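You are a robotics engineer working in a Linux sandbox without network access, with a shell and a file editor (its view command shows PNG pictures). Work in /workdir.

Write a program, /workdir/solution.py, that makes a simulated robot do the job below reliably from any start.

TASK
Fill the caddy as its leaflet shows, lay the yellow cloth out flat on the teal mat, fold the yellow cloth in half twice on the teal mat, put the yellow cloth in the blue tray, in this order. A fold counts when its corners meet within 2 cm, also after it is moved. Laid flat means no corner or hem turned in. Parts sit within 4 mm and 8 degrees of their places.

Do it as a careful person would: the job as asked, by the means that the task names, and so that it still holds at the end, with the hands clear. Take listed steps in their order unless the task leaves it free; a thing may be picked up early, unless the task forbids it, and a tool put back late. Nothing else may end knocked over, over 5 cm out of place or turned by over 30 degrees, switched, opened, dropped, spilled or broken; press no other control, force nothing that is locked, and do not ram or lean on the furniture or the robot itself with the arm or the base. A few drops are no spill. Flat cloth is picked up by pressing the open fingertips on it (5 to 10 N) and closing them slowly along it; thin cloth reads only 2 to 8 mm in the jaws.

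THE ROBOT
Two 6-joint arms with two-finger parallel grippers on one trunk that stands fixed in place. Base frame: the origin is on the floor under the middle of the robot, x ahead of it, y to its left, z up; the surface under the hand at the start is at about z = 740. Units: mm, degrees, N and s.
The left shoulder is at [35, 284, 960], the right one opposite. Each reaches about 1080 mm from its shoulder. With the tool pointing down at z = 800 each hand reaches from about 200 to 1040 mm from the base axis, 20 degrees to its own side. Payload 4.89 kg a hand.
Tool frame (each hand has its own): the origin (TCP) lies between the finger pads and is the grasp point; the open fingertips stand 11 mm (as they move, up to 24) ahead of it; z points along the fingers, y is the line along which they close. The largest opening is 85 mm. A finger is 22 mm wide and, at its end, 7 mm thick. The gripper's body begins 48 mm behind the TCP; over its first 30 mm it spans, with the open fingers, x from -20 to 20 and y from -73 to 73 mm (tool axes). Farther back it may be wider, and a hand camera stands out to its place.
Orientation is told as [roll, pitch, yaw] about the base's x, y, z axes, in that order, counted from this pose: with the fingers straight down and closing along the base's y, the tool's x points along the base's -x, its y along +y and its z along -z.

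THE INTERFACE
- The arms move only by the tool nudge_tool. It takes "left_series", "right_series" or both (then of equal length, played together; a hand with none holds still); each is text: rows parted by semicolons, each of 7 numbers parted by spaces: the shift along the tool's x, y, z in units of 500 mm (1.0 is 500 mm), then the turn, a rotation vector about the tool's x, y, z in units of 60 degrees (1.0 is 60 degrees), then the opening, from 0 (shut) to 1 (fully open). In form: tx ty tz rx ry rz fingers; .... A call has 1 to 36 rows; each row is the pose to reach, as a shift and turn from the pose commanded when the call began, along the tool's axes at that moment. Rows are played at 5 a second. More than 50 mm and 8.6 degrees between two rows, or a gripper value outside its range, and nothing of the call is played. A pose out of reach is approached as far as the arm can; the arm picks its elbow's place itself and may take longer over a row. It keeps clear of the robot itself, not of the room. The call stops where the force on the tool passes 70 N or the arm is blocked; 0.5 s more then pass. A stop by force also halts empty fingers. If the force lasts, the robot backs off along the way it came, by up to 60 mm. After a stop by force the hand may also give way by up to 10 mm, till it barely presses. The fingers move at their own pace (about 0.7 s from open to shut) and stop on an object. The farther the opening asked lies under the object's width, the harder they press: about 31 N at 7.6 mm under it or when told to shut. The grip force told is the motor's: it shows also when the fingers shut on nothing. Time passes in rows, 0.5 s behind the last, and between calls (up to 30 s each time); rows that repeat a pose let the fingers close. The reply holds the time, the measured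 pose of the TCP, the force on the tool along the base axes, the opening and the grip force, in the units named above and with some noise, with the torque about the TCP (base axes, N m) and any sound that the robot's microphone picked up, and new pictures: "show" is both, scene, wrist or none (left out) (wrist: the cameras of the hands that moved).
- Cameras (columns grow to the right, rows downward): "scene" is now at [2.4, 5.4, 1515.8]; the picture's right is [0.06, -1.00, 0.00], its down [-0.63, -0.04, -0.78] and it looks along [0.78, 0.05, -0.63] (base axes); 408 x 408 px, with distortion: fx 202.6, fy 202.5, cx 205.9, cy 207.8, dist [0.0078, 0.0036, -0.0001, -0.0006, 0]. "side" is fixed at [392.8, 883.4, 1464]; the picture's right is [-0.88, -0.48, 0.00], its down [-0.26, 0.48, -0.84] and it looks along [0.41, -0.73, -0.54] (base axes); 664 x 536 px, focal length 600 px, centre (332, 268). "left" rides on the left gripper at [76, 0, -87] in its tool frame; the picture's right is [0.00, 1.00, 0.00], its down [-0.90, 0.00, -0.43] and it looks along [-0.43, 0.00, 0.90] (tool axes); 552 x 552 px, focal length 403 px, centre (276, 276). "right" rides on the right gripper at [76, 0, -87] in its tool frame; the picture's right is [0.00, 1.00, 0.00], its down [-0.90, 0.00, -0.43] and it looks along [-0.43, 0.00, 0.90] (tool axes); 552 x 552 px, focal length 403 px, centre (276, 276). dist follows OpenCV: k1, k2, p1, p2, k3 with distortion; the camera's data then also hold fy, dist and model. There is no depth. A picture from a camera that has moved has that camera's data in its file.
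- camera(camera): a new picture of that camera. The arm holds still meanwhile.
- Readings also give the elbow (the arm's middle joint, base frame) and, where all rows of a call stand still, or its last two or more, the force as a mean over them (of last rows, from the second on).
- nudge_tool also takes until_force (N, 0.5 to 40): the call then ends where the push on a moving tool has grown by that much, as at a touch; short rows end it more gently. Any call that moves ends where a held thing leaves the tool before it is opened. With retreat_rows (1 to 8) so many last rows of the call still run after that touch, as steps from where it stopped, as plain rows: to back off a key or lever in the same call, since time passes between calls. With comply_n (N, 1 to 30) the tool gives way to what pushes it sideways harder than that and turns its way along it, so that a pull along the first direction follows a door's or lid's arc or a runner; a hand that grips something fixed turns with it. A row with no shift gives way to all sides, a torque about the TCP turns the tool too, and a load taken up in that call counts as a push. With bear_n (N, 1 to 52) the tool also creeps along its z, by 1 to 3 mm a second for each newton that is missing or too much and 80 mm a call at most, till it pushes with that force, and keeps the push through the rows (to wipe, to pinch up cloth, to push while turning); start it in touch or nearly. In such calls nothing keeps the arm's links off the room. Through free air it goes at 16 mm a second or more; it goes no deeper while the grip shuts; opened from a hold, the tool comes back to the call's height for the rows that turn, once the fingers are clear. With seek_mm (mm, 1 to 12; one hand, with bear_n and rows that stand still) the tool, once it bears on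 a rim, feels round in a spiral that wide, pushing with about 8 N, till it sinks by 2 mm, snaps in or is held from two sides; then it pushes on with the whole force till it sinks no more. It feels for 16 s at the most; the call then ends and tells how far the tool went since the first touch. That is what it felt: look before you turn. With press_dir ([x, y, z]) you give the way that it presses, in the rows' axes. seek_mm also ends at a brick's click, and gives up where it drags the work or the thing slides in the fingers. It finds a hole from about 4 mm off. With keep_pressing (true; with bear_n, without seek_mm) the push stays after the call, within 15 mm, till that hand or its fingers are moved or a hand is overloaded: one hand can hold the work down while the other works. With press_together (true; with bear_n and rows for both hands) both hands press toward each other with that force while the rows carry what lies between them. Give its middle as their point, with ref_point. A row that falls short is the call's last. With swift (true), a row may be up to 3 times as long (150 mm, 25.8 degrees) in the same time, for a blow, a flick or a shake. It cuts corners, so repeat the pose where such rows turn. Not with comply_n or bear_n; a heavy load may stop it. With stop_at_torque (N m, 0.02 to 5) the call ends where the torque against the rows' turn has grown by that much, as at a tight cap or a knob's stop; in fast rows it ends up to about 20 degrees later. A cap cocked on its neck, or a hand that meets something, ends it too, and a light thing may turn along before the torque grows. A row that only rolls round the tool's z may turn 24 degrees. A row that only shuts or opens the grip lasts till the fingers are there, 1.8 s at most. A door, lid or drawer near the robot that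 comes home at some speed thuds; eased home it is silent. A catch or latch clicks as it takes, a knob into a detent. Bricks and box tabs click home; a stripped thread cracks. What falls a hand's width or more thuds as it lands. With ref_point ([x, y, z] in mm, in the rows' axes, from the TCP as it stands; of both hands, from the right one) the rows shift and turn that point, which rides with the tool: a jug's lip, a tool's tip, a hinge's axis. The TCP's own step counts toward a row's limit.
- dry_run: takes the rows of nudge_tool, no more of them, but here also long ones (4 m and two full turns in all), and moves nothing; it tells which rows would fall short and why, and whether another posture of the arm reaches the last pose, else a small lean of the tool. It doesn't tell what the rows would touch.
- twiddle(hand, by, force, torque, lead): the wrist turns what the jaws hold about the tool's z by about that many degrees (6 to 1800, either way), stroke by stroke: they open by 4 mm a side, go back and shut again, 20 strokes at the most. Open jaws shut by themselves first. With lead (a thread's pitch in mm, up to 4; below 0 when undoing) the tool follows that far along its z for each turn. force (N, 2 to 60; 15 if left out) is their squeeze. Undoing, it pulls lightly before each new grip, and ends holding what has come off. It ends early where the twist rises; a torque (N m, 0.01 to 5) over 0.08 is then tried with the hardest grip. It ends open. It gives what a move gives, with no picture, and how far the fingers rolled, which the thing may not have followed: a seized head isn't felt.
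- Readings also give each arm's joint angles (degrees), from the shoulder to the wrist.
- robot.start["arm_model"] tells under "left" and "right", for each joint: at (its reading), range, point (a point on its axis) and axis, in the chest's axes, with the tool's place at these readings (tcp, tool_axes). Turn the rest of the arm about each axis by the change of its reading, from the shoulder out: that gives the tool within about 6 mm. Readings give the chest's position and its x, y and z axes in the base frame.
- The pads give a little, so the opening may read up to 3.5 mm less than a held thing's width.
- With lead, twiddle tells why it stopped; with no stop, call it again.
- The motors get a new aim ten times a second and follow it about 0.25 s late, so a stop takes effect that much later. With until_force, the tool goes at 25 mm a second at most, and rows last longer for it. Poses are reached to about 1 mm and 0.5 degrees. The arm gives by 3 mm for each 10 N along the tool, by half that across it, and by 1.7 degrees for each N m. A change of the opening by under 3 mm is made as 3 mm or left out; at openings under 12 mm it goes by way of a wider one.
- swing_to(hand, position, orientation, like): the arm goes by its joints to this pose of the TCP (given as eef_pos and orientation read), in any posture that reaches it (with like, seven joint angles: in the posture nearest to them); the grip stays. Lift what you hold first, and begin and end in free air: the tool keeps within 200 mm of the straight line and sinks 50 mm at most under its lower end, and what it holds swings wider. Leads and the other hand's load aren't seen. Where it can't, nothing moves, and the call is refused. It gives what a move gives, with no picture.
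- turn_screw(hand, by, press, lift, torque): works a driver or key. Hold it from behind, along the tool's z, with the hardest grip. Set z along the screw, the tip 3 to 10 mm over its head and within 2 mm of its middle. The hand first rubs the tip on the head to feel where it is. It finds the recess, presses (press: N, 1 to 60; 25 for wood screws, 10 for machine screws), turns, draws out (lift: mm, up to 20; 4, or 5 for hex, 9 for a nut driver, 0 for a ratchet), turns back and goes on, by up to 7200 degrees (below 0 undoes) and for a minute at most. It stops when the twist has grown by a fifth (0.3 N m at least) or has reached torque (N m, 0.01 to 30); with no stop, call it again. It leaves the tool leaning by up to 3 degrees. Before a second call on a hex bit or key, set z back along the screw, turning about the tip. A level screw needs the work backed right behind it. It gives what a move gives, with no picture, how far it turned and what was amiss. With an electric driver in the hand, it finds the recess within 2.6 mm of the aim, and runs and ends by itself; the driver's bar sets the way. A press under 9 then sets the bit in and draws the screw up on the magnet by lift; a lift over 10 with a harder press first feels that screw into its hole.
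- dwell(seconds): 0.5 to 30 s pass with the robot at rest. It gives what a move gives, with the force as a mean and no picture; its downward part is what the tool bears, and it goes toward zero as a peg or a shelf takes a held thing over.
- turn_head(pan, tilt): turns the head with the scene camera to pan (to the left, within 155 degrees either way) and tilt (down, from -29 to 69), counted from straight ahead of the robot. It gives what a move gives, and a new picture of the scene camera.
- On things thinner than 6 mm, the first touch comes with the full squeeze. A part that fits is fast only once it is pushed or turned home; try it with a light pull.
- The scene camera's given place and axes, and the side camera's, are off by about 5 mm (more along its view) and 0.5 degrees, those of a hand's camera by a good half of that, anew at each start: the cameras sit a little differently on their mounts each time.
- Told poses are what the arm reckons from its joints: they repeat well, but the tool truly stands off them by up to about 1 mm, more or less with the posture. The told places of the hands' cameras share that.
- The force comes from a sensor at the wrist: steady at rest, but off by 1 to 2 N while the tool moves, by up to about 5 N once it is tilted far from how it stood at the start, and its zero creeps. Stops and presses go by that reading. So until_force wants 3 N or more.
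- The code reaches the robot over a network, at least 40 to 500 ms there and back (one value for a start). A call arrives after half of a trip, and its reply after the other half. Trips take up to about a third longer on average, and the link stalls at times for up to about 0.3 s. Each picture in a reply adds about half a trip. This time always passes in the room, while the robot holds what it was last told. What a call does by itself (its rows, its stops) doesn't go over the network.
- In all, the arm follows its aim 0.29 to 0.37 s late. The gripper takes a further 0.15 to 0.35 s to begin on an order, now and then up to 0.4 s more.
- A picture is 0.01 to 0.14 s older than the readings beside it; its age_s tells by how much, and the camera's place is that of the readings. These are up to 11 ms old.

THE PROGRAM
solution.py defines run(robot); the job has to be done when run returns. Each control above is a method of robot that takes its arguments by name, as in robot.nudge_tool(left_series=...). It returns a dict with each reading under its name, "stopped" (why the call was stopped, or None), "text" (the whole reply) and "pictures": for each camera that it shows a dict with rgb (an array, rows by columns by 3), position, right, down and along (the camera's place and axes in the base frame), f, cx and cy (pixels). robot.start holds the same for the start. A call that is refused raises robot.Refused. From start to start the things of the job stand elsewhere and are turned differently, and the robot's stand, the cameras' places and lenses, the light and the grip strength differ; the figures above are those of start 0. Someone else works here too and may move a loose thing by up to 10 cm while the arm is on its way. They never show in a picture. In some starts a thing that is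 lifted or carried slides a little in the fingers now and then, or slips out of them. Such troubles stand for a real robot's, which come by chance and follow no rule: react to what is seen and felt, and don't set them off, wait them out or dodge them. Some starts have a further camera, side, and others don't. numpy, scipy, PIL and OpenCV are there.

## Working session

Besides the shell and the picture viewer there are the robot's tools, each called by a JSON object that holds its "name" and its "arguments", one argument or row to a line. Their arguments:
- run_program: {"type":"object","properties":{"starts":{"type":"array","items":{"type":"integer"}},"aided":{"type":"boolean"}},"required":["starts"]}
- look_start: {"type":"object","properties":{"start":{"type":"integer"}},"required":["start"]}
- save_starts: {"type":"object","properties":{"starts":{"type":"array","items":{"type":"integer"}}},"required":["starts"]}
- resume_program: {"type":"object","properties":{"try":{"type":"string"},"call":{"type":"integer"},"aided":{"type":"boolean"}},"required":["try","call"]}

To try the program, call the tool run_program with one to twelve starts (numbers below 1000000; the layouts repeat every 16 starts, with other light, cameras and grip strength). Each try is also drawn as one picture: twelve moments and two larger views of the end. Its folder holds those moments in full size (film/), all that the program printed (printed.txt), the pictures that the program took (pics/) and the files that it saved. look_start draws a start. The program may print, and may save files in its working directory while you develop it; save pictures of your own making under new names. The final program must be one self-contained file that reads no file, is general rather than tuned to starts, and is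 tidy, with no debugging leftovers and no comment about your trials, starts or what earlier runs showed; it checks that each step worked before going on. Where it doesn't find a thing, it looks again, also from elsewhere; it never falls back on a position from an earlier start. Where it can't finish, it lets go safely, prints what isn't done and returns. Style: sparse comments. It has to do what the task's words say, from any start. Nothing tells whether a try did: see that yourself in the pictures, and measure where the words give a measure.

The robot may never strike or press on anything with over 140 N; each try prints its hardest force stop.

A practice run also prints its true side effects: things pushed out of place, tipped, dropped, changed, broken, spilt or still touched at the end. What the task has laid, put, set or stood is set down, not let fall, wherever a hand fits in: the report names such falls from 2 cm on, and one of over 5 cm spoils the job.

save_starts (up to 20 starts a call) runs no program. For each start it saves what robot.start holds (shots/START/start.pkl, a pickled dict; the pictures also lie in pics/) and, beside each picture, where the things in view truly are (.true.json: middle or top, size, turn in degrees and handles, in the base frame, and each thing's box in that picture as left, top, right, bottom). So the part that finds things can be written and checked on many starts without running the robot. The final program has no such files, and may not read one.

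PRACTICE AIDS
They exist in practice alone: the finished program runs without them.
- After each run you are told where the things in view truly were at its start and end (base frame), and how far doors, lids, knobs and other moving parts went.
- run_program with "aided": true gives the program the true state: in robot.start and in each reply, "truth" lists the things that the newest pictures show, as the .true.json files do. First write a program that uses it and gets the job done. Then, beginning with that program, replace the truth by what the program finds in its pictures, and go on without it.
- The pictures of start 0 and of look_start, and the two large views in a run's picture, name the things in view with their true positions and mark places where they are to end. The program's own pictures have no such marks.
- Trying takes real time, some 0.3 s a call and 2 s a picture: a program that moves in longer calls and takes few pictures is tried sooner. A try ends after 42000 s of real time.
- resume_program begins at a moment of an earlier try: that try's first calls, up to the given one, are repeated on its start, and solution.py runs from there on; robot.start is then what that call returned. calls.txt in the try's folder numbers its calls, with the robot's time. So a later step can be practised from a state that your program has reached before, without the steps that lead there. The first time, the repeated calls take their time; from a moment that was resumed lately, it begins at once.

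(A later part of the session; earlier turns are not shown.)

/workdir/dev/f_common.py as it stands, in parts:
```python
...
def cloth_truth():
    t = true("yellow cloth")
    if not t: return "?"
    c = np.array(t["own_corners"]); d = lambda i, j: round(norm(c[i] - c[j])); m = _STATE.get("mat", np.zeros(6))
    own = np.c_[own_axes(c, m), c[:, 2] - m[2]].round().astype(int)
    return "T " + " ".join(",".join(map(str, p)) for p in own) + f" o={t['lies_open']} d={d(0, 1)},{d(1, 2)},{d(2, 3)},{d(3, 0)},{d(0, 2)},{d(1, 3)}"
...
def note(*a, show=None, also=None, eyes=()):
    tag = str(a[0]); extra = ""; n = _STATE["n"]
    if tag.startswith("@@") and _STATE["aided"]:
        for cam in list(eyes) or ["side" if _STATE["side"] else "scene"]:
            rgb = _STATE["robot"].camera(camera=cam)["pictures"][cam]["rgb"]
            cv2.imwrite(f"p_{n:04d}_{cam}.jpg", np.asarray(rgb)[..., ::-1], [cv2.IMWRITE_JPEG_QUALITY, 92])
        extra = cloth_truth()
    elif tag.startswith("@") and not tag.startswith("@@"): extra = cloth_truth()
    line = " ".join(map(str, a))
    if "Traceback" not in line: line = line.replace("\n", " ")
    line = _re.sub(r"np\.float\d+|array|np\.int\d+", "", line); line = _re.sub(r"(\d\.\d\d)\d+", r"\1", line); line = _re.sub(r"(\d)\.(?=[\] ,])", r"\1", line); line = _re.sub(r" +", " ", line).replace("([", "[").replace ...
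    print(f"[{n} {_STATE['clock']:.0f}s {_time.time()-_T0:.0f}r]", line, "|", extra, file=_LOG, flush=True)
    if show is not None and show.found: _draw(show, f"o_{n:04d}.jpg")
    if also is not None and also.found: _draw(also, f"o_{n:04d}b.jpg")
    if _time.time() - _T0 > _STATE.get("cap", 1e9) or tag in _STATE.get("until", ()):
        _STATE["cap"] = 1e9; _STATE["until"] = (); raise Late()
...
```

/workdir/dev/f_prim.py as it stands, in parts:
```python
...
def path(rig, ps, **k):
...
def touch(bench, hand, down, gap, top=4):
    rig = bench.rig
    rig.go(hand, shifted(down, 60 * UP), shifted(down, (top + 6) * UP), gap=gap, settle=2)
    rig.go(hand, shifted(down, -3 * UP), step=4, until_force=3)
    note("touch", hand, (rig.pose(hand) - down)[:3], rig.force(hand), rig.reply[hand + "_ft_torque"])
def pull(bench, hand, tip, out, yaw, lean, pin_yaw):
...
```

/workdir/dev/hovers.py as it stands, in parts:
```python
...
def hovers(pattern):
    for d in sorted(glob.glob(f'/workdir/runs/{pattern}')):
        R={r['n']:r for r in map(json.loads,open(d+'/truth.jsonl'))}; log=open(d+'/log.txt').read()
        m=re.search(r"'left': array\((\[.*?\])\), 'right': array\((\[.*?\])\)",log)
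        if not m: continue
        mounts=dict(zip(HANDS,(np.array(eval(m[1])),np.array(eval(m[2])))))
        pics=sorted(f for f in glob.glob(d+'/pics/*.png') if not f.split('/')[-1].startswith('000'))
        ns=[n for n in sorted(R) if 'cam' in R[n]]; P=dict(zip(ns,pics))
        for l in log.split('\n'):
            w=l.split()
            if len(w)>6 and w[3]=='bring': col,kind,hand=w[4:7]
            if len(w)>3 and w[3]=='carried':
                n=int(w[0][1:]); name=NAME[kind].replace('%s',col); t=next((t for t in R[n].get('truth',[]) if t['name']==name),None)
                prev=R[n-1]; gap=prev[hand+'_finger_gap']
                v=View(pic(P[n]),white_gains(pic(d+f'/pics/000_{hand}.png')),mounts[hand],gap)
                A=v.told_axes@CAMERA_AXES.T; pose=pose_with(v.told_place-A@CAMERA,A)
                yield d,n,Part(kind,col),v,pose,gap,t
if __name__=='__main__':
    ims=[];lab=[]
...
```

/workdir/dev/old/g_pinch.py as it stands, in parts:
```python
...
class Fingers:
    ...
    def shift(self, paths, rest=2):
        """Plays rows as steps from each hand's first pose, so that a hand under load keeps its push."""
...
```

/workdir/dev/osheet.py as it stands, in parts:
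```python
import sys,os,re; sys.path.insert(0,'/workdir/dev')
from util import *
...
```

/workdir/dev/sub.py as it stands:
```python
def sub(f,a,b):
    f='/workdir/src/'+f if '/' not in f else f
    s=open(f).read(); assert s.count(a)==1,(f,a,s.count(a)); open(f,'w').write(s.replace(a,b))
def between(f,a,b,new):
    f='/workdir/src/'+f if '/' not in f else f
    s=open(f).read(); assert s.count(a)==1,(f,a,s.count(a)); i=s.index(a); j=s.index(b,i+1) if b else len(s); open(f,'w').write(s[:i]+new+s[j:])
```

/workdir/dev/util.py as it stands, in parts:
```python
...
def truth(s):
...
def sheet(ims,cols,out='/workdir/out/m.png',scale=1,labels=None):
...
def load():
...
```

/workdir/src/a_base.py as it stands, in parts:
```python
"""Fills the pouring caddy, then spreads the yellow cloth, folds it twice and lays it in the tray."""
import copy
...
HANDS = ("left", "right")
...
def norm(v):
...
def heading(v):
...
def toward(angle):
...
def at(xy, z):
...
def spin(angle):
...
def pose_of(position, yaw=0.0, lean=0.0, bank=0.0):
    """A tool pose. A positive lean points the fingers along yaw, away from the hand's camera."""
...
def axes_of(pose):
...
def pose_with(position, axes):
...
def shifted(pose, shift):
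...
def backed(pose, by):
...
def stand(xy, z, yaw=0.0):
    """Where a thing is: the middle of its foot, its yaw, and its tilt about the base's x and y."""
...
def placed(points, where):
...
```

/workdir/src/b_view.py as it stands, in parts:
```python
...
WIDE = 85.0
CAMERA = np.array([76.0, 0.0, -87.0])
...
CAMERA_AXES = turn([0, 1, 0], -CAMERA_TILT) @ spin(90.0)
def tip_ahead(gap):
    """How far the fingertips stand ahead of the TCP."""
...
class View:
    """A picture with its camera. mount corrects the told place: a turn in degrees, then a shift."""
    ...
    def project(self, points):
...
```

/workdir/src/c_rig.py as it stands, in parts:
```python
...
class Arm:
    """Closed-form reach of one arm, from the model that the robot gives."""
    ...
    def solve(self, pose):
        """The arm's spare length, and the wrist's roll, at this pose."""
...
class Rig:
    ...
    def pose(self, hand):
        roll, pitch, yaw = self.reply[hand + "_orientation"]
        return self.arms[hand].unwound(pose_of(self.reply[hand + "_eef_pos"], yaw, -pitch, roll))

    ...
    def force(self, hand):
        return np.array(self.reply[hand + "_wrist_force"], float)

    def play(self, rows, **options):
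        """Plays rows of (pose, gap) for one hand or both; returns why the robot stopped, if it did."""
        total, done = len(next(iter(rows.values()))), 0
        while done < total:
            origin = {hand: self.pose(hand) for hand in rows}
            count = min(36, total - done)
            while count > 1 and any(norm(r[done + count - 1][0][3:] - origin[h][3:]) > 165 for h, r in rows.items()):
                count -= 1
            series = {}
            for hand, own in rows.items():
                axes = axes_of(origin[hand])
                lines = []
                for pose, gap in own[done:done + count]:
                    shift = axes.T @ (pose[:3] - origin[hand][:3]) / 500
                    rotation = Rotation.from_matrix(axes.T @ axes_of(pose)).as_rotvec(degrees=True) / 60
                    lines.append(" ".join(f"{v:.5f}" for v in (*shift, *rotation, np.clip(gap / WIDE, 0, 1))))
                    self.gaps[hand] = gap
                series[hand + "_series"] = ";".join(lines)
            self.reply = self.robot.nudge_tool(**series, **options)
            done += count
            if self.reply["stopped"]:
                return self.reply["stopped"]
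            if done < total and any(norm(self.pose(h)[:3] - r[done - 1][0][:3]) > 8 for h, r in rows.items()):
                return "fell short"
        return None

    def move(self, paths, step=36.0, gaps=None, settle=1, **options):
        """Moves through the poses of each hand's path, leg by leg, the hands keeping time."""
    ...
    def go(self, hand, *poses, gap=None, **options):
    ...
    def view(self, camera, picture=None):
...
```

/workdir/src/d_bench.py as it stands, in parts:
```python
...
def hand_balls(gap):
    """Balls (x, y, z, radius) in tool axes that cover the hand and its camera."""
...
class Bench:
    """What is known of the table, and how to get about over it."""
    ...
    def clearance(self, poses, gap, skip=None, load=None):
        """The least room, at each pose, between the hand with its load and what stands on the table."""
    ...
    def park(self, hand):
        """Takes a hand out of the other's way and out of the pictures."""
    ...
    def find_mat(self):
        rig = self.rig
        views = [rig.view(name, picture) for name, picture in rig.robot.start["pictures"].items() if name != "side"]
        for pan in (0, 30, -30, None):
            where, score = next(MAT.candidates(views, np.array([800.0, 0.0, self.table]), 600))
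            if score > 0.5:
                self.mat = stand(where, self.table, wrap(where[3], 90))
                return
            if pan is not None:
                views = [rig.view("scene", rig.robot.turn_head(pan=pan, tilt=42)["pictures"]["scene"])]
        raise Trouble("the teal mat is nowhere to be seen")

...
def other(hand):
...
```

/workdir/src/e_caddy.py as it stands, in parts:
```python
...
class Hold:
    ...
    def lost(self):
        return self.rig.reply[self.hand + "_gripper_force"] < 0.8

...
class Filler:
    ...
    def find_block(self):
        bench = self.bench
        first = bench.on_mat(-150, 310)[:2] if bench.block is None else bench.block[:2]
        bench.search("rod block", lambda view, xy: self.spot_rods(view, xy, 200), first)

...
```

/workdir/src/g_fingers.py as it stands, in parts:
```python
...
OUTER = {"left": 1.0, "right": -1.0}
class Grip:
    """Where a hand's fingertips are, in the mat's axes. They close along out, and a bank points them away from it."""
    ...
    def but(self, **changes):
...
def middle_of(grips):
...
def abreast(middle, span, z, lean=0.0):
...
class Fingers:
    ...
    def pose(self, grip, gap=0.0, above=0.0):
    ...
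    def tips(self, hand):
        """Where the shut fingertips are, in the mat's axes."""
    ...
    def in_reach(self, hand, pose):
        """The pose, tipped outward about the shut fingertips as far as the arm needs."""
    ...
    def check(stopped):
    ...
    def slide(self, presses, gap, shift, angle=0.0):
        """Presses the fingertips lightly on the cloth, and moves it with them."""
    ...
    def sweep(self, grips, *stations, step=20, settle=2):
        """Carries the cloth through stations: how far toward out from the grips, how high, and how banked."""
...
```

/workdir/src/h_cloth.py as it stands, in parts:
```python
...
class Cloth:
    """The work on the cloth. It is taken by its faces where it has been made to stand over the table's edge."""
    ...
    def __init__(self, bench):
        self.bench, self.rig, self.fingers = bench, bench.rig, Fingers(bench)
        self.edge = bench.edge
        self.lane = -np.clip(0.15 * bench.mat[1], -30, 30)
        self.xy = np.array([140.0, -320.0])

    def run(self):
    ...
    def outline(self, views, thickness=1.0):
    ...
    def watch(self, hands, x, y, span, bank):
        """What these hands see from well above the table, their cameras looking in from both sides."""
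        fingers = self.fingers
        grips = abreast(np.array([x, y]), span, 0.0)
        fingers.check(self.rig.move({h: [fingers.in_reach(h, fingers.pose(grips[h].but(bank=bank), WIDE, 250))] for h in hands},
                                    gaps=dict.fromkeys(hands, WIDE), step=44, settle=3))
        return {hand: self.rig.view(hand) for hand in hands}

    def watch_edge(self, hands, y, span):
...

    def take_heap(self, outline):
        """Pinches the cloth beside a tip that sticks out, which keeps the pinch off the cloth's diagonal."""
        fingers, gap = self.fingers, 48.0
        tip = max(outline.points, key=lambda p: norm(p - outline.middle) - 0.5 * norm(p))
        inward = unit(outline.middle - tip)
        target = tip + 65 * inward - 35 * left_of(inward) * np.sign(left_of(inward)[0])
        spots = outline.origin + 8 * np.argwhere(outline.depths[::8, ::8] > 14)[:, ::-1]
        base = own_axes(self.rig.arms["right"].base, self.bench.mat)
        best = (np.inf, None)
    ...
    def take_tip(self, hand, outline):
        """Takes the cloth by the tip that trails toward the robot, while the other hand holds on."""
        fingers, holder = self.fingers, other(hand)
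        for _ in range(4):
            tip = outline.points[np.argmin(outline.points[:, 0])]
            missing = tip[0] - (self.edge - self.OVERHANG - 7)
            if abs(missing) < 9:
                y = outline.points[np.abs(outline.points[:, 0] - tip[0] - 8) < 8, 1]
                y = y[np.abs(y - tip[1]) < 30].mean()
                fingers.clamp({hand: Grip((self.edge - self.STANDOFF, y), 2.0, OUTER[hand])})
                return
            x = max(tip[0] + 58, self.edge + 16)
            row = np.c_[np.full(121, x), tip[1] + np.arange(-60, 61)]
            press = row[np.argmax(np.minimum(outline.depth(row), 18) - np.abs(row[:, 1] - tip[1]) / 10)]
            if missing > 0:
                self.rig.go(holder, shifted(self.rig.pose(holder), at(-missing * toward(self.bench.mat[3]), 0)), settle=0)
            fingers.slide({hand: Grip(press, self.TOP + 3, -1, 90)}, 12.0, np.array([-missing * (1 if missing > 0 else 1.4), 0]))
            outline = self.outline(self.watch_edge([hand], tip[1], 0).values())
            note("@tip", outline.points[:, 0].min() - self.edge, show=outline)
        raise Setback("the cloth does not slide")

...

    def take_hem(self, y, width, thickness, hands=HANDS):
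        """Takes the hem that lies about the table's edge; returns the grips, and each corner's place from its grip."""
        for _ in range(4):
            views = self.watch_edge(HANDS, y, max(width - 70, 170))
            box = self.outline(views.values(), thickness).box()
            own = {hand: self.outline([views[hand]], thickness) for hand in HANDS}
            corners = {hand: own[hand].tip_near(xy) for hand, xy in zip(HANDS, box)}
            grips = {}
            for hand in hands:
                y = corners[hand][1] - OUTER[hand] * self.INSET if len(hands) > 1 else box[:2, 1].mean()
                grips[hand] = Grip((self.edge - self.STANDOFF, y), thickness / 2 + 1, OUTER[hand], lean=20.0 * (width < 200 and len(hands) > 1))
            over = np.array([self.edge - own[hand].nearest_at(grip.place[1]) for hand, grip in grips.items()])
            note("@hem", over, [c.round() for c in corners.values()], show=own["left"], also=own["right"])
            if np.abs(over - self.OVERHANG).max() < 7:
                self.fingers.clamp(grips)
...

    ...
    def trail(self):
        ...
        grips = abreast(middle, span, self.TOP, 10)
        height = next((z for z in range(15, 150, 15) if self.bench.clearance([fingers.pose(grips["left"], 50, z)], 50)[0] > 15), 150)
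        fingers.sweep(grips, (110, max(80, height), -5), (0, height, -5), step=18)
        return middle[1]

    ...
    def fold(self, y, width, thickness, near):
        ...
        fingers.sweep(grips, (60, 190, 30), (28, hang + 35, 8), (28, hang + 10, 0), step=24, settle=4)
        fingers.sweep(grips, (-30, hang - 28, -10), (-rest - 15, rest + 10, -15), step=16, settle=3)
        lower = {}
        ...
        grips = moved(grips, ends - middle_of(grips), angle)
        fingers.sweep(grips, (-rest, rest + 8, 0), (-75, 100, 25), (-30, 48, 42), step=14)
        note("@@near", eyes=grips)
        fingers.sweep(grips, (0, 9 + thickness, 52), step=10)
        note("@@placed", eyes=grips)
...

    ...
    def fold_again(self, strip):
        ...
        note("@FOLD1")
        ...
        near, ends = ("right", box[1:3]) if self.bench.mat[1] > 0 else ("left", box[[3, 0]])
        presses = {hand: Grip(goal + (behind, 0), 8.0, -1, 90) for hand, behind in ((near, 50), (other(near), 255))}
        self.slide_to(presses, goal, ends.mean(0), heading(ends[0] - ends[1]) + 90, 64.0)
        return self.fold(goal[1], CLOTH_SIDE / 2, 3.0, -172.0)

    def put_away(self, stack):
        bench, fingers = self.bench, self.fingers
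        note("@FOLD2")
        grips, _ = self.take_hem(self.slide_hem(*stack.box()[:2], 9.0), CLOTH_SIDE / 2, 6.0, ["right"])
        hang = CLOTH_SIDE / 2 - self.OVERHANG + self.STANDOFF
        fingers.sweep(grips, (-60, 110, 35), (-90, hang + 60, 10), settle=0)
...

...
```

```bash
cd /workdir; cat > dev/mock.py <<'E'
import sys,pickle,time,traceback; sys.path.insert(0,'/workdir/dev')
from util import *
from scipy.spatial.transform import Rotation as Ro
N=load(); globals().update(N); VERB=len(sys.argv)>2
N['note']=lambda *a,**k: VERB and print(*[str(x)[:150] for x in a]) if str(a[0]) not in('press','closed','stretch') else None
def box(c,a,b): return np.array(c)+np.array([[-1,1],[-1,-1],[1,-1],[1,1]])*[a/2,b/2]
class Mock:
    def __init__(s,start):
        s.start=pickle.load(open(f'/workdir/shots/{start}/start.pkl','rb')); s.T=truth(start); s.y0=s.T['teal mat']['top'][1]
        s.P={h:pose_of(s.start[h+'_eef_pos']) for h in HANDS}; s.g={h:85. for h in HANDS}; s.n=0; s.arms={h:Arm(s.start,h) for h in HANDS}; s.t=0; s.bad={}; s.taut=335
    def rep(s,stopped=None):
        r={'stopped':stopped,'text':''}
        for h in HANDS:
            p=s.P[h]; tip=backed(p,-tip_ahead(s.g[h]))[2]-11*abs(axes_of(p)[2,0])
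            r.update({h+'_eef_pos':p[:3],h+'_orientation':[p[5],-p[4],p[3]],h+'_finger_gap':max(s.g[h],2.),h+'_wrist_force':[0,0,max(0,743-tip)/.3*(p[0]>585)],h+'_ft_torque':[0,0,0],h+'_gripper_force':0})
        return r
    def flag(s,what,v):
        k=(what,'/'.join(f'{f.name}:{f.lineno}' for f in traceback.extract_stack() if f.name not in('<module>','one','run','nudge_tool','flag','play','move','go','g','spread','check'))[-60:]); s.bad[k]=round(min(s.bad.get(k,1e9),v))
    def nudge_tool(s,until_force=None,**k):
        s.n+=1; R={h:np.array([list(map(float,r.split())) for r in k[h+'_series'].split(';')]) for h in HANDS if h+'_series' in k}; P0=dict(s.P)
        n=len(next(iter(R.values()))); assert n<=36 and all(len(r)==n for r in R.values()); s.t+=.8
        for i in range(n):
            s.t+=.2
            for h in R:
                r=R[h][i]; A=axes_of(P0[h]); last=s.P[h]
                p=pose_with(P0[h][:3]+A@r[:3]*500,A@Ro.from_rotvec(r[3:6]*60,degrees=True).as_matrix())
                assert norm(p[:3]-last[:3])<=50 and np.degrees(Ro.from_matrix(axes_of(p).T@axes_of(last)).magnitude())<=8.6,(p,last)
                sp,roll=s.arms[h].solve(p)
                if sp<0 or abs(roll)>170: s.flag('REACH'+h,min(sp,170-abs(roll)))
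                s.P[h]=p; s.g[h]=r[6]*85
                if p[2]<950 and p[0]>600 and (c:=s.b.clearance([p],round(s.g[h],-1))[0])<8: s.flag('room'+h,c)
            B=[hand_balls(50)[-5:] for h in HANDS]; W=[b[:,:3]@axes_of(s.P[h]).T+s.P[h][:3] for b,h in zip(B,HANDS)]
            d=(np.linalg.norm(W[0][:,None]-W[1],axis=2)-B[0][:,3:]-B[1][:,3]).min()
            if d<35: s.flag('hands',d)
            if until_force and (any(s.rep()[h+'_wrist_force'][2]>3 for h in R) or len(R)>1 and s.P['left'][2]>1000 and norm(s.P['left'][:3]-s.P['right'][:3])>s.taut): return s.rep('force')
        return s.rep()
    def camera(s,camera):
        p=s.P[camera]; A=axes_of(p); C=A@CAMERA_AXES; pos=p[:3]+A@CAMERA
        pic=dict(rgb=np.full((552,552,3),200,np.uint8),position=pos,right=C[:,0],down=C[:,1],along=C[:,2],f=403.,cx=276.,cy=276.)
        v=View(pic)
        for poly,z,col in ((box((820,s.y0),380,380),742,(30,130,130)),(box((730,s.y0-335),220,220),755,(40,80,170)),(s.c+(820,s.y0),743,(210,180,50))):
            cv2.fillPoly(pic['rgb'],[(v.project(np.c_[poly,np.full(len(poly),z)])*16).astype(np.int32)],col,cv2.LINE_AA,4)
        return {**s.rep(),'pictures':{camera:pic}}
def one(start):
    m=Mock(start); b=m.b=Bench(m); T=m.T; y0=m.y0; b.rig.gains={h:np.ones(3) for h in HANDS}; b.rig.mounts={h:np.zeros(6) for h in HANDS}
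    b.mat=stand((820,y0),740); b.tray=stand((730,y0-335),740); b.edge=-240.
    b.caddy=stand(T["pouring caddy"]["centre"],740,T["pouring caddy"]["yaw"]); b.block=stand(T["rod block"]["centre"],740,T["rod block"]["yaw"])
    for p in b.parts: w=placed(p.seat,b.caddy); p.where=stand(w,w[2],b.caddy[3])
    c=np.array(T['yellow cloth']['own_corners'])[:,:2]-(820,y0); m.c=np.array([c[3],c[3]+80*toward(heading(c[0]-c[3])-15),c[0],c[1],c[1]+(60,40),c[3]+(35,-90)])
    C=Cloth(b); F=C.fingers; yc=C.lane
    def hook(o,name,fn,before=False):
        f=getattr(o,name)
        def g(*a,**k):
            if before: fn(*a,**k)
            r=f(*a,**k)
            if not before: fn(*a,**k)
            return r
        setattr(o,name,g)
    def put(c): m.c=np.array(c,float)
    hook(C,'take_heap',lambda o:put(np.array([(30,0),(-110,60),(-160,55),(-215,10),(-150,-60)])+(0,yc-50)))
    seq=iter([np.array([(0,160),(-215,20),(0,-160)])+(0,yc-20),box((-135,yc-20),275,275)])
    def trailed(): put(next(seq)); m.taut=260
    hook(C,'trail',trailed)
    def slid(p,gap,shift,angle=0): mid=middle_of(p); put((m.c-mid)@spin(angle)[:2,:2].T+mid+shift); print('slide',shift.round(),round(angle),end='; ')
    hook(F,'slide',slid)
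    seen=iter([box((-25,yc),288,288),box((-77,yc),146,290),box((-98,yc),148,148)])
    hook(C,'see',lambda *a:(put(next(seen)),print('see',m.n,round(m.t),end='; ')),True)
    lows=iter([None,box((-65,yc),160,290),box((-85,yc),160,146),box((-90,-335),148,148)])
    def took(*a):
        c=next(lows)
        if c is not None: put(c)
    hook(C,'take_hem',took)
    sd=C.set_down
    def set_down():
        if sys.exc_info()[0]: traceback.print_exc(limit=-2); raise SystemExit
        sd()
    C.set_down=set_down
    t=time.time(); C.run(); b.park('right'); print('\nstart',start,y0,'ok',m.n,round(m.t),round(time.time()-t))
    for k,v in m.bad.items(): print('   ',*k,v)
if __name__=='__main__':
    for s in sys.argv[1].split(','): one(int(s))
E
python3 dev/mock.py 0,6,11 2>&1 | tail -60
```

```text
slide [-61.   0.] 0; slide [-62.   0.] 0; see 64 188; slide [-100.   -0.] 0; see 80 234; slide [-39.   7.] 90; see 97 289; slide [-97.   0.] 0; 
start 0 0.0 ok 116 351 5
    hands open_out:213/take_tip:130/slide:127 10
    hands fold_once:285/fold:252/take_hem:156/watch_edge:70/watch:64 32
    hands fold_again:293/slide_to:151/slide:127 15
    hands fold_again:293/slide_to:151/slide:130 15
    hands fold_again:293/slide_to:151/slide:134 15
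    hands fold_again:293/slide_to:151/slide:136/rise:77 15
    hands fold_again:294/fold:252/take_hem:156/watch_edge:70/watch:64 -21
    hands fold_again:294/fold:252/take_hem:167/clamp:143 13
    hands put_away:299/take_hem:156/watch_edge:70/watch:64 -4
    hands put_away:299/take_hem:167/clamp:143 7
slide [-61.   0.] 0; slide [-62.   0.] 0; see 64 188; slide [-100.   -0.] 0; see 80 235; slide [-39.  -9.] -90; see 97 289; slide [-97.   0.] 0; 
start 6 200.0 ok 116 352 5
    hands open_out:213/take_tip:130/slide:127 -13
    hands open_out:213/take_tip:130/slide:130 22
    hands open_out:213/take_tip:130/slide:134 30
    roomright open_out:214/trail:200/sweep:154 6
    roomright open_out:215/drop:171/grip:108 6
    hands fold_once:285/fold:252/take_hem:156/watch_edge:70/watch:64 32
    hands fold_again:293/slide_to:151/slide:127 15
    hands fold_again:293/slide_to:151/slide:130 15
    hands fold_again:293/slide_to:151/slide:134 15
    hands fold_again:293/slide_to:151/slide:136/rise:77 15
    hands fold_again:294/fold:252/take_hem:156/watch_edge:70/watch:64 -21
    hands fold_again:294/fold:252/take_hem:167/clamp:143 13
    hands put_away:299/take_hem:156/watch_edge:70/watch:64 -4
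    hands put_away:299/take_hem:167/clamp:143 7
slide [-61.   0.] 0; slide [-62.   0.] 0; see 64 189; slide [-100.   -0.] 0; see 80 236; slide [-39.   8.] 90; see 97 290; slide [-97.   0.] 0; 
start 11 -200.0 ok 116 353 5
    hands open_out:213/take_tip:130/slide:127 10
    hands fold_once:285/fold:252/take_hem:156/watch_edge:70/watch:64 32
    roomleft fold_once:285/fold:271/sweep:154 6
    hands fold_again:293/slide_to:151/slide:127 15
    hands fold_again:293/slide_to:151/slide:130 15
    hands fold_again:293/slide_to:151/slide:134 15
    hands fold_again:293/slide_to:151/slide:136/rise:77 15
    hands fold_again:294/fold:252/take_hem:156/watch_edge:70/watch:64 -21
    hands fold_again:294/fold:252/take_hem:167/clamp:143 13
    hands put_away:299/take_hem:156/watch_edge:70/watch:64 -4
    hands put_away:299/take_hem:167/clamp:143 7
```

```bash
cd /workdir; PYTHONPATH=dev python3 - <<'E'
from sub import *
f='h_cloth.py'
sub(f,"self.lane = -np.clip(0.15 * bench.mat[1], -30, 30)","self.lane = -np.clip(0.15 * bench.mat[1], -15, 30)")
between(f,"        grips = abreast(np.array([x, y]), span, 0.0)","        return {hand: self.rig.view(hand)",'''        ways = {}
        for hand in hands:
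            grip = abreast(np.array([x, y]), span, 0.0)[hand].but(bank=bank)
            ways[hand] = [fingers.in_reach(hand, fingers.pose(grip, WIDE, 250))]
        if len(hands) > 1 and fingers.tips("left")[1] - fingers.tips("right")[1] < 150:
            ways = {h: [shifted(self.rig.pose(h), (0, 70 * OUTER[h], 40))] + way for h, way in ways.items()}
        fingers.check(self.rig.move(ways, gaps=dict.fromkeys(hands, WIDE), step=44, settle=3))
''')
sub(f,'''                self.rig.go(holder, shifted(self.rig.pose(holder), at(-missing * toward(self.bench.mat[3]), 0)), settle=0)
            fingers.slide({hand: Grip(press, self.TOP + 3, -1, 90)}''','''                held = fingers.tips(holder)
                fingers.sweep({holder: Grip(held, held[2], OUTER[holder], lean=10.0)}, (missing, 0, -22), settle=0)
            fingers.slide({hand: Grip(press, self.TOP + 3, -1, 90, lean=14.0)}''')
sub(f,'''            views = self.watch_edge(HANDS, y, max(width - 70, 170))
            box = self.outline(views.values(), thickness).box()
            own = {hand: self.outline([views[hand]], thickness) for hand in HANDS}
''','''            views = self.watch_edge(hands, y, 220 * (len(hands) - 1))
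            box = self.outline(views.values(), thickness).box()
            own = {hand: self.outline([views.get(hand, views["right"])], thickness) for hand in HANDS}
''')
sub(f,"lean=20.0 * (width","lean=24.0 * (width")
sub(f,'''        height = next((z for z in range(15, 150, 15) if self.bench.clearance([fingers.pose(grips["left"], 50, z)], 50)[0] > 15), 150)
''','''        height = next((z for z in range(15, 150, 15)
                       if self.bench.clearance([fingers.pose(g, 50, z) for g in grips.values()], 50).min() > 15), 150)
''')
sub(f,'''Grip(goal + (behind, 0), 8.0, -1, 90) for hand, behind in ((near, 50), (other(near), 255))}''','''Grip(goal + (behind, 0), 8.0, -1, 90, lean) for hand, behind, lean in ((near, 50, 8), (other(near), 262, 0))}''')
sub(f,'''        note("@FOLD2")
''','''        note("@FOLD2")
        bench.park("left")
''')
E
python3 dev/mock.py 0,6,11,4,7,12,13,15 2>&1 | tail -60
```

```text
Traceback (most recent call last):
  File "/workdir/src/h_cloth.py", line 291, in fold_once
    return self.fold(self.slide_hem(*flat.quad()[:2], 1.0), CLOTH_SIDE, 1.0, -150.0)
           ~~~~~~~~~^^^^^^^^^^^^^^^^^^^^^^^^^^^^^^^^^^^^^^^^^^^^^^^^^^^^^^^^^^^^^^^^
  File "/workdir/src/h_cloth.py", line 270, in fold
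    raise Setback("the lower hem does not lie flat")
Setback: the lower hem does not lie flat
slide [-61.   0.] 0; slide [-62.   0.] 0; see 64 190; slide [-100.   -0.] 0; see 80 237; slide [-35.  11.] 90; see 97 292; slide [-97.   0.] 0; 
start 0 0.0 ok 116 354 5
    hands fold_once:291/fold:258/take_hem:161/watch_edge:74/watch:69 32
slide [-61.   0.] 0; slide [-62.   0.] 0; see 64 191; slide [-100.   -0.] 0; see 80 238; slide [-35. -13.] -90; see 97 293; slide [-97.   0.] 0; 
start 6 200.0 ok 116 355 5
    hands fold_once:291/fold:258/take_hem:161/watch_edge:74/watch:69 32
slide [-61.   0.] 0; slide [-62.   0.] 0; see 64 192; slide [-100.   -0.] 0; 
```

```bash
cd /workdir; PYTHONPATH=dev python3 - <<'E'
from sub import *
f='h_cloth.py'
sub(f,"(-30, hang - 28, -10), (-rest - 15, rest + 10, -15), step=16, settle=3)","(-30, hang - 28, -5), (-rest - 15, rest + 8, -5), (-rest + 25, rest - 4, -8), step=16, settle=3)")
sub(f,"(-rest, rest + 8, 0), (-75, 100, 25), (-30, 48, 42), step=14)","(-rest + 30, rest - 8, 5), (-65, 90, 25), (-30, 48, 42), step=14)")
sub(f,"CLOTH_SIDE, 1.0, -150.0)","CLOTH_SIDE, 1.0, -168.0)")
sub(f,"3.0, -172.0)","3.0, -176.0)")
E
python3 dev/mock.py 6,11,4,7,12,13,15 2>&1 | tail -60
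```

```text
slide [-61.   0.] 0; slide [-62.   0.] 0; see 64 191; slide [-100.   -0.] 0; see 80 238; slide [-35. -13.] -90; see 97 293; slide [-97.   0.] 0; 
start 6 200.0 ok 116 356 5
    hands fold_once:291/fold:258/take_hem:161/watch_edge:74/watch:69 32
slide [-61.   0.] 0; slide [-62.   0.] 0; see 64 192; slide [-100.   -0.] 0; see 80 239; slide [-35.  11.] 90; see 97 294; slide [-97.  -0.] 0; 
start 11 -200.0 ok 116 357 5
    hands fold_once:291/fold:258/take_hem:161/watch_edge:74/watch:69 32
    roomleft fold_again:300/fold:277/sweep:154 3
slide [-61.   0.] 0; slide [-62.   0.] 0; see 64 189; slide [-100.   -0.] 0; see 80 236; slide [-35.  11.] 90; see 97 291; slide [-97.  -0.] 0; 
start 4 0.0 ok 116 353 5
    hands fold_once:291/fold:258/take_hem:161/watch_edge:74/watch:69 32
slide [-61.   0.] 0; slide [-62.   0.] 0; see 64 191; slide [-100.   -0.] 0; see 80 238; slide [-35. -12.] -90; see 97 293; slide [-97.  -0.] 0; 
start 7 100.0 ok 116 355 5
    hands fold_once:291/fold:258/take_hem:161/watch_edge:74/watch:69 32
slide [-61.   0.] 0; slide [-62.   0.] 0; see 64 190; slide [-100.   -0.] 0; see 80 237; slide [-35. -12.] -90; see 97 292; slide [-97.   0.] 0; 
start 12 200.0 ok 116 355 5
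    REACHright open_out:212/take_heap:115/sweep:154 -7
    hands fold_once:291/fold:258/take_hem:161/watch_edge:74/watch:69 32
slide [-61.   0.] 0; slide [-62.   0.] 0; see 64 190; slide [-100.   -0.] 0; see 80 237; slide [-35. -12.] -90; see 97 292; slide [-97.  -0.] 0; 
start 13 100.0 ok 116 354 5
    hands fold_once:291/fold:258/take_hem:161/watch_edge:74/watch:69 32
slide [-61.   0.] 0; slide [-62.   0.] 0; see 63 189; slide [-100.   -0.] 0; see 79 236; slide [-35. -12.] -90; see 96 292; slide [-97.   0.] 0; 
start 15 200.0 ok 115 354 5
    hands fold_once:291/fold:258/take_hem:161/watch_edge:74/watch:69 32
```

```bash
cd /workdir; sed -i 's/(0, 9 + thickness, 52), step=10/(0, 9 + thickness, 50), step=10/' src/h_cloth.py; tail -32 runs/034_start12/log.txt | cut -c1-200; sed -n '/    def carry/,/^class\|\Z/p' src/e_caddy.py | head -150
```

```text
[43 94s 100r] caddy [-0.1 0.2 0 -0 ] [0.8 0.5] | 
[45 98s 106r] down [0.1 -0.3 5.6] [-0.1 -0.3 0.4] | 
[47 99s 109r] carried 46.1 14.3 | 
[47 99s 109r] hold 0.41 [3 -0.1 -0 0.2 4.2 2.5] | 
[47 99s 109r] caddy [0.2 0.1 0 0 ] [0.8 0.5] | 
[49 103s 115r] down [-0.3 0 6.2] [0.6 -0.4 0.4] | 
[51 105s 118r] carried 46.1 14.6 | 
[51 105s 118r] hold 0.42 [2.7 -0.1 -0 0.3 4 2.3] | 
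[51 105s 118r] caddy [-0 0 0 0] [0.8 0.5] | 
[53 109s 123r] down [-0.1 -0.8 6.1] [-0.1 -0.3 -0.1] | 
[53 109s 124r] Traceback (most recent call last):
 File "solution.py", line 1926, in run
 Filler(bench).run(views)
 ~~~~~~~~~~~~~~~~~^^^^^^^
 File "solution.py", line 878, in run
 self.bring(part)
 ~~~~~~~~~~^^^^^^
 File "solution.py", line 1005, in bring
 self.put(hold, goal, put_yaw, to_seat)
 ~~~~~~~~^^^^^^^^^^^^^^^^^^^^^^^^^^^^^^
 File "solution.py", line 1060, in put
 if not self.carry(hold, shifted(hold.pose_for(goal, yaw), aside)):
 ~~~~~~~~~~^^^^^^^^^^^^^^^^^^^^^^^^^^^^^^^^^^^^^^^^^^^^^^^^
 File "solution.py", line 1046, in carry
 if hold.lost() or not self.bench.travel(hold.hand, goal, step=24, settle=2):
 ~~~~~~~~~~~~~~~~~^^^^^^^^^^^^^^^^^^^^^^^^^^^^^^^^^^^^
 File "solution.py", line 658, in travel
 path = self.route(hand, goal, max(gap, self.rig.gap(hand)), hold and hold.part, hold and hold.load())
 File "solution.py", line 652, in route
 raise Trouble(f"no free way for the {hand} hand")
<run_path>.Trouble: no free way for the left hand
 | 
    def carry(self, hold, goal):
        """Takes the hand to the goal; tells whether the part is still in it."""
        for _ in range(4):
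            if hold.lost() or not self.bench.travel(hold.hand, goal, step=24, settle=2):
                break
            note("stopped", self.rig.reply["stopped"])
        return not hold.lost()

    def put(self, hold, goal, yaw, to_seat):
        """Carries the held part to the goal and sets it down there, or on the mat if it will not go in."""
        bench, rig, hand, part = self.bench, self.rig, hold.hand, hold.part
        touches = 0
        for attempt in range(8):
            if to_seat and attempt >= 5:
                (goal, yaw), to_seat = self.replan(hold, self.halfway(part)), False
            rim = part.rim if to_seat else 0.0
            aside = at(toward(yaw) * 12 * (part.kind == "rod"), rim + 24)
            if not self.carry(hold, shifted(hold.pose_for(goal, yaw), aside)):
                break
            view = rig.view(hand)
            note("carried", rig.gap(hand), rig.reply[hand + "_gripper_force"])
            hold.measure(view, touches > 0)
            if to_seat and not self.caddy_in(view, part, yaw):
                note("CADDY MOVED")
                bench.find_caddy(hand)
                self.move_caddy(bench.caddy)
                goal, yaw = self.replan(hold, [self.seat_of(part)])
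                continue
            goal = self.seat_of(part) if to_seat else goal
            down = hold.pose_for(goal, yaw)
            left = self.lower(hold, down, rim)
            if hold.lost() or not to_seat or left < (rim - 10 if touches and part.kind == "rod" else min(6, rim / 2 + 1)):
                break
            hold.take(hold.where() - (left - rim) * Z)
```

```bash
cd /workdir; head -24 runs/034_start12/log.txt | cut -c1-200; sed -n '/            hold.take(hold.where() - (left/,$p' src/e_caddy.py; sed -n '/^    def lost/,/^class Filler/p' src/e_caddy.py;  grep -n -A22 'def measure' src/e_caddy.py; python3 - <<'E'
import sys,glob; sys.path.insert(0,'dev')
from util import *
f=sorted(glob.glob('runs/034_start12/pics/*_left.png'))[-6:]; sheet(f,3,scale=.8,labels=[x[-12:] for x in f])
E
```

```text
[24 59s 51r] {'left': [0.2, -0.1, -0.1, 0.8, -0.7, -0.1], 'right': [0.1, 0.2, 0.2, -0 , 3.4, -0.2]} [821 199.9 740.4 0 0 0 ] [888.7 602.7 740.4 112.8 0 0 ] [730.7 -135.6 740.4 0.1 0 0 ] -240.5 | 
[27 65s 56r] bring purple mould left True 0 310 293 [865 256.5 742.4 129.7] | 
[29 68s 60r] seen [-0.9 0.4 0 0.1] | 
[32 76s 67r] gripped 46.3 14.8 None | 
[33 78s 70r] lifted 46.3 13.9 None | 
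[35 82s 80r] carried 46.3 14.6 | 
[35 82s 80r] hold 0.78 [-0 -0.4 0 -0.7 0 0 ] | 
[35 82s 80r] caddy [-0.1 0.3 0 -0 ] [0.7 0.5] | 
[37 86s 87r] down [-0.1 -0.1 4.4] [0.5 -0.1 0.2] | 
[39 88s 91r] carried 46.1 14.5 | 
[39 88s 91r] hold 0.45 [0.6 -0.1 0 -0.3 -4.8 -2.1] | 
[39 88s 91r] caddy [-0 -0.1 0 0 ] [0.8 0.5] | 
[41 92s 97r] down [-0.1 -0 6.1] [0.4 0.1 0.3] | 
[43 94s 100r] carried 46.1 14.3 | 
[43 94s 100r] hold 0.42 [0.7 0 0 -0.3 -7.5 -3.3] | 
[43 94s 100r] caddy [-0.1 0.2 0 -0 ] [0.8 0.5] | 
[45 98s 106r] down [0.1 -0.3 5.6] [-0.1 -0.3 0.4] | 
[47 99s 109r] carried 46.1 14.3 | 
[47 99s 109r] hold 0.41 [3 -0.1 -0 0.2 4.2 2.5] | 
[47 99s 109r] caddy [0.2 0.1 0 0 ] [0.8 0.5] | 
[49 103s 115r] down [-0.3 0 6.2] [0.6 -0.4 0.4] | 
[51 105s 118r] carried 46.1 14.6 | 
[51 105s 118r] hold 0.42 [2.7 -0.1 -0 0.3 4 2.3] | 
[51 105s 118r] caddy [-0 0 0 0] [0.8 0.5] | 
            hold.take(hold.where() - (left - rim) * Z)
            touches += 1
        del bench.holds[hand]
        if hold.lost():
            note("LOST", hold.where())
            part.where = stand(hold.where(), bench.ground(hold.where()))
            self.find(part)
            return
        rig.grip({hand: part.width + 12}, rows=1)
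        rig.go(hand, backed(rig.pose(hand), 30), backed(rig.pose(hand), 65), step=15, settle=2)
        part.where = goal
        if to_seat:
            self.confirm(rig.view(hand), part)

    def replan(self, hold, goals):
        """The first of the goals, with a yaw, at which the part can be set down as it is held."""
        part = hold.part
        for goal in goals:
            yaws = self.holds(hold.hand, part, goal, hold.lean, part.rim + 24, part.width + 12)
            if yaws and (part.kind != "rod" or goal[2] > self.bench.table + MAT_HEIGHT + 1):
                return goal, goal[3] + min(yaws, key=yaws.get)
        raise Trouble(f"there is no place to set the {part.name} down")

    def lower(self, hold, down, rim):
        """Lowers the part till it bears; returns how far it stopped short."""
        rig, hand = self.rig, hold.hand
        rod = hold.part.kind == "rod"
        rig.go(hand, shifted(down, (rim + 14) * UP), shifted(down, (rim + 6) * UP), step=10, settle=2)
        rig.go(hand, shifted(down, -14 * UP), step=3, until_force=7 if rod else 3)
        note("down", (rig.pose(hand) - down)[:3].round(1), rig.force(hand))
        if rod and rig.pose(hand)[2] - down[2] > rim - 5 and not hold.lost():
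            rig.grip({hand: rig.gaps[hand]}, bear_n=7, seek_mm=3, press_dir=list(-UP @ axes_of(down)))
            note("seek", (rig.pose(hand) - down)[:3].round(1), rig.reply["stopped"])
        return rig.pose(hand)[2] - down[2]

    def confirm(self, view, part):
        """Checks that the part sits in its seat; if not, finds where it is."""
        self.move_caddy(CADDY.fit([view], self.bench.caddy, reaches=(4, 2), firm=1.0))
        seat = self.seat_of(part)
        if part.kind == "rod":
            share = view.shows("pink" if part.colour == "pink" else "pale", placed(np.outer(range(45, 100, 3), UP), seat))[0]
            part.seated, where = share > 0.8, seat
            note("confirm", round(share, 2))
        else:
            where = part.shape.fit([view], seat, reaches=(12, 7, 4, 2))
            support = part.shape.support(view, where)[0]
            part.seated = support > 0.5 and norm(where[:2] - seat[:2]) < 3.2 and abs(where[3] - seat[3]) < 6
            note("confirm", round(support, 2), (where - seat)[:4])
        part.where = seat if part.seated else where

    def caddy_in(self, view, part, yaw):
        """Measures the caddy anew; tells whether the picture shows the part's seat where it should be."""
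        caddy = CADDY.fit([view], self.bench.caddy, reaches=(9, 5, 3, 2))
        seat = placed(part.seat, caddy)
        shape, where = (CADDY, caddy) if part.kind == "mould" else (ring_shape(part.kind), stand(seat, seat[2], yaw))
        note("caddy", (caddy - self.bench.caddy)[:4].round(2), np.round(shape.support(view, where), 2))
        if shape.support(view, where)[0] < 0.55:
            return False
        self.move_caddy(caddy)
        return True

    def move_caddy(self, caddy):
        self.bench.caddy = caddy
        for part in self.bench.parts:
            if part.seated:
                part.where = self.seat_of(part)
    def lost(self):
        return self.rig.reply[self.hand + "_gripper_force"] < 0.8

    def measure(self, view, touched=False):
        """Finds where the part has slid to in the fingers. After a touch its height is known."""
        part, expected, yaw = self.part, self.where(), self.rig.pose(self.hand)[3]
        shape = held_shape(part.kind, self.rig.gap(self.hand))
        ahead, aside = (np.r_[toward(yaw + a), 0, 0, 0, 0] for a in (0, 90))
        swing = np.roll(aside, 4) - np.radians(part.hold) * ahead
        sway = np.roll(ahead, 4) + np.radians(part.hold) * aside
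        twist = [YAW] * (part.kind == "mould")
        enough = 0.6 if twist else 0.85
        where = shape.fit([view], expected, [X, Y] + twist, (7, 4, 2))
        best = (shape.support(view, where)[0] * (norm(where[:2] - expected[:2]) < 2), where)
        free = [(0.1 if touched else 8) * Z, (5 if twist else 1) * ahead, 0.7 * aside, (2 if touched else 0.7) * swing, 2 * sway]
        starts = itertools.product((0,) if touched else (0, 6, 12, 18), (0, 4, -4, 9, -9), (0, 4, -4))
        for drop, a, b in sorted(starts, key=lambda s: s[0] / 3 + abs(s[1]) + abs(s[2])):
            if best[0] < enough:
                where = shape.fit([view], expected - drop * Z + a * swing + b * sway, free + twist, (12, 7, 4, 2), firm=2.0)
                best = max(best, (shape.support(view, where)[0] - 0.01 * (abs(a) + abs(b)), where), key=lambda pair: pair[0])
        note("hold", round(best[0], 2), np.r_[own_axes(best[1], expected), (best[1] - expected)[2:]])
        if best[0] > enough - 0.15:
            self.take(best[1])


class Filler:
64:    def measure(self, view, touched=False):
65-        """Finds where the part has slid to in the fingers. After a touch its height is known."""
66-        part, expected, yaw = self.part, self.where(), self.rig.pose(self.hand)[3]
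67-        shape = held_shape(part.kind, self.rig.gap(self.hand))
68-        ahead, aside = (np.r_[toward(yaw + a), 0, 0, 0, 0] for a in (0, 90))
69-        swing = np.roll(aside, 4) - np.radians(part.hold) * ahead
70-        sway = np.roll(ahead, 4) + np.radians(part.hold) * aside
71-        twist = [YAW] * (part.kind == "mould")
72-        enough = 0.6 if twist else 0.85
73-        where = shape.fit([view], expected, [X, Y] + twist, (7, 4, 2))
74-        best = (shape.support(view, where)[0] * (norm(where[:2] - expected[:2]) < 2), where)
75-        free = [(0.1 if touched else 8) * Z, (5 if twist else 1) * ahead, 0.7 * aside, (2 if touched else 0.7) * swing, 2 * sway]
76-        starts = itertools.product((0,) if touched else (0, 6, 12, 18), (0, 4, -4, 9, -9), (0, 4, -4))
77-        for drop, a, b in sorted(starts, key=lambda s: s[0] / 3 + abs(s[1]) + abs(s[2])):
78-            if best[0] < enough:
79-                where = shape.fit([view], expected - drop * Z + a * swing + b * sway, free + twist, (12, 7, 4, 2), firm=2.0)
80-                best = max(best, (shape.support(view, where)[0] - 0.01 * (abs(a) + abs(b)), where), key=lambda pair: pair[0])
81-        note("hold", round(best[0], 2), np.r_[own_axes(best[1], expected), (best[1] - expected)[2:]])
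82-        if best[0] > enough - 0.15:
83-            self.take(best[1])
84-
85-
86-class Filler:
```

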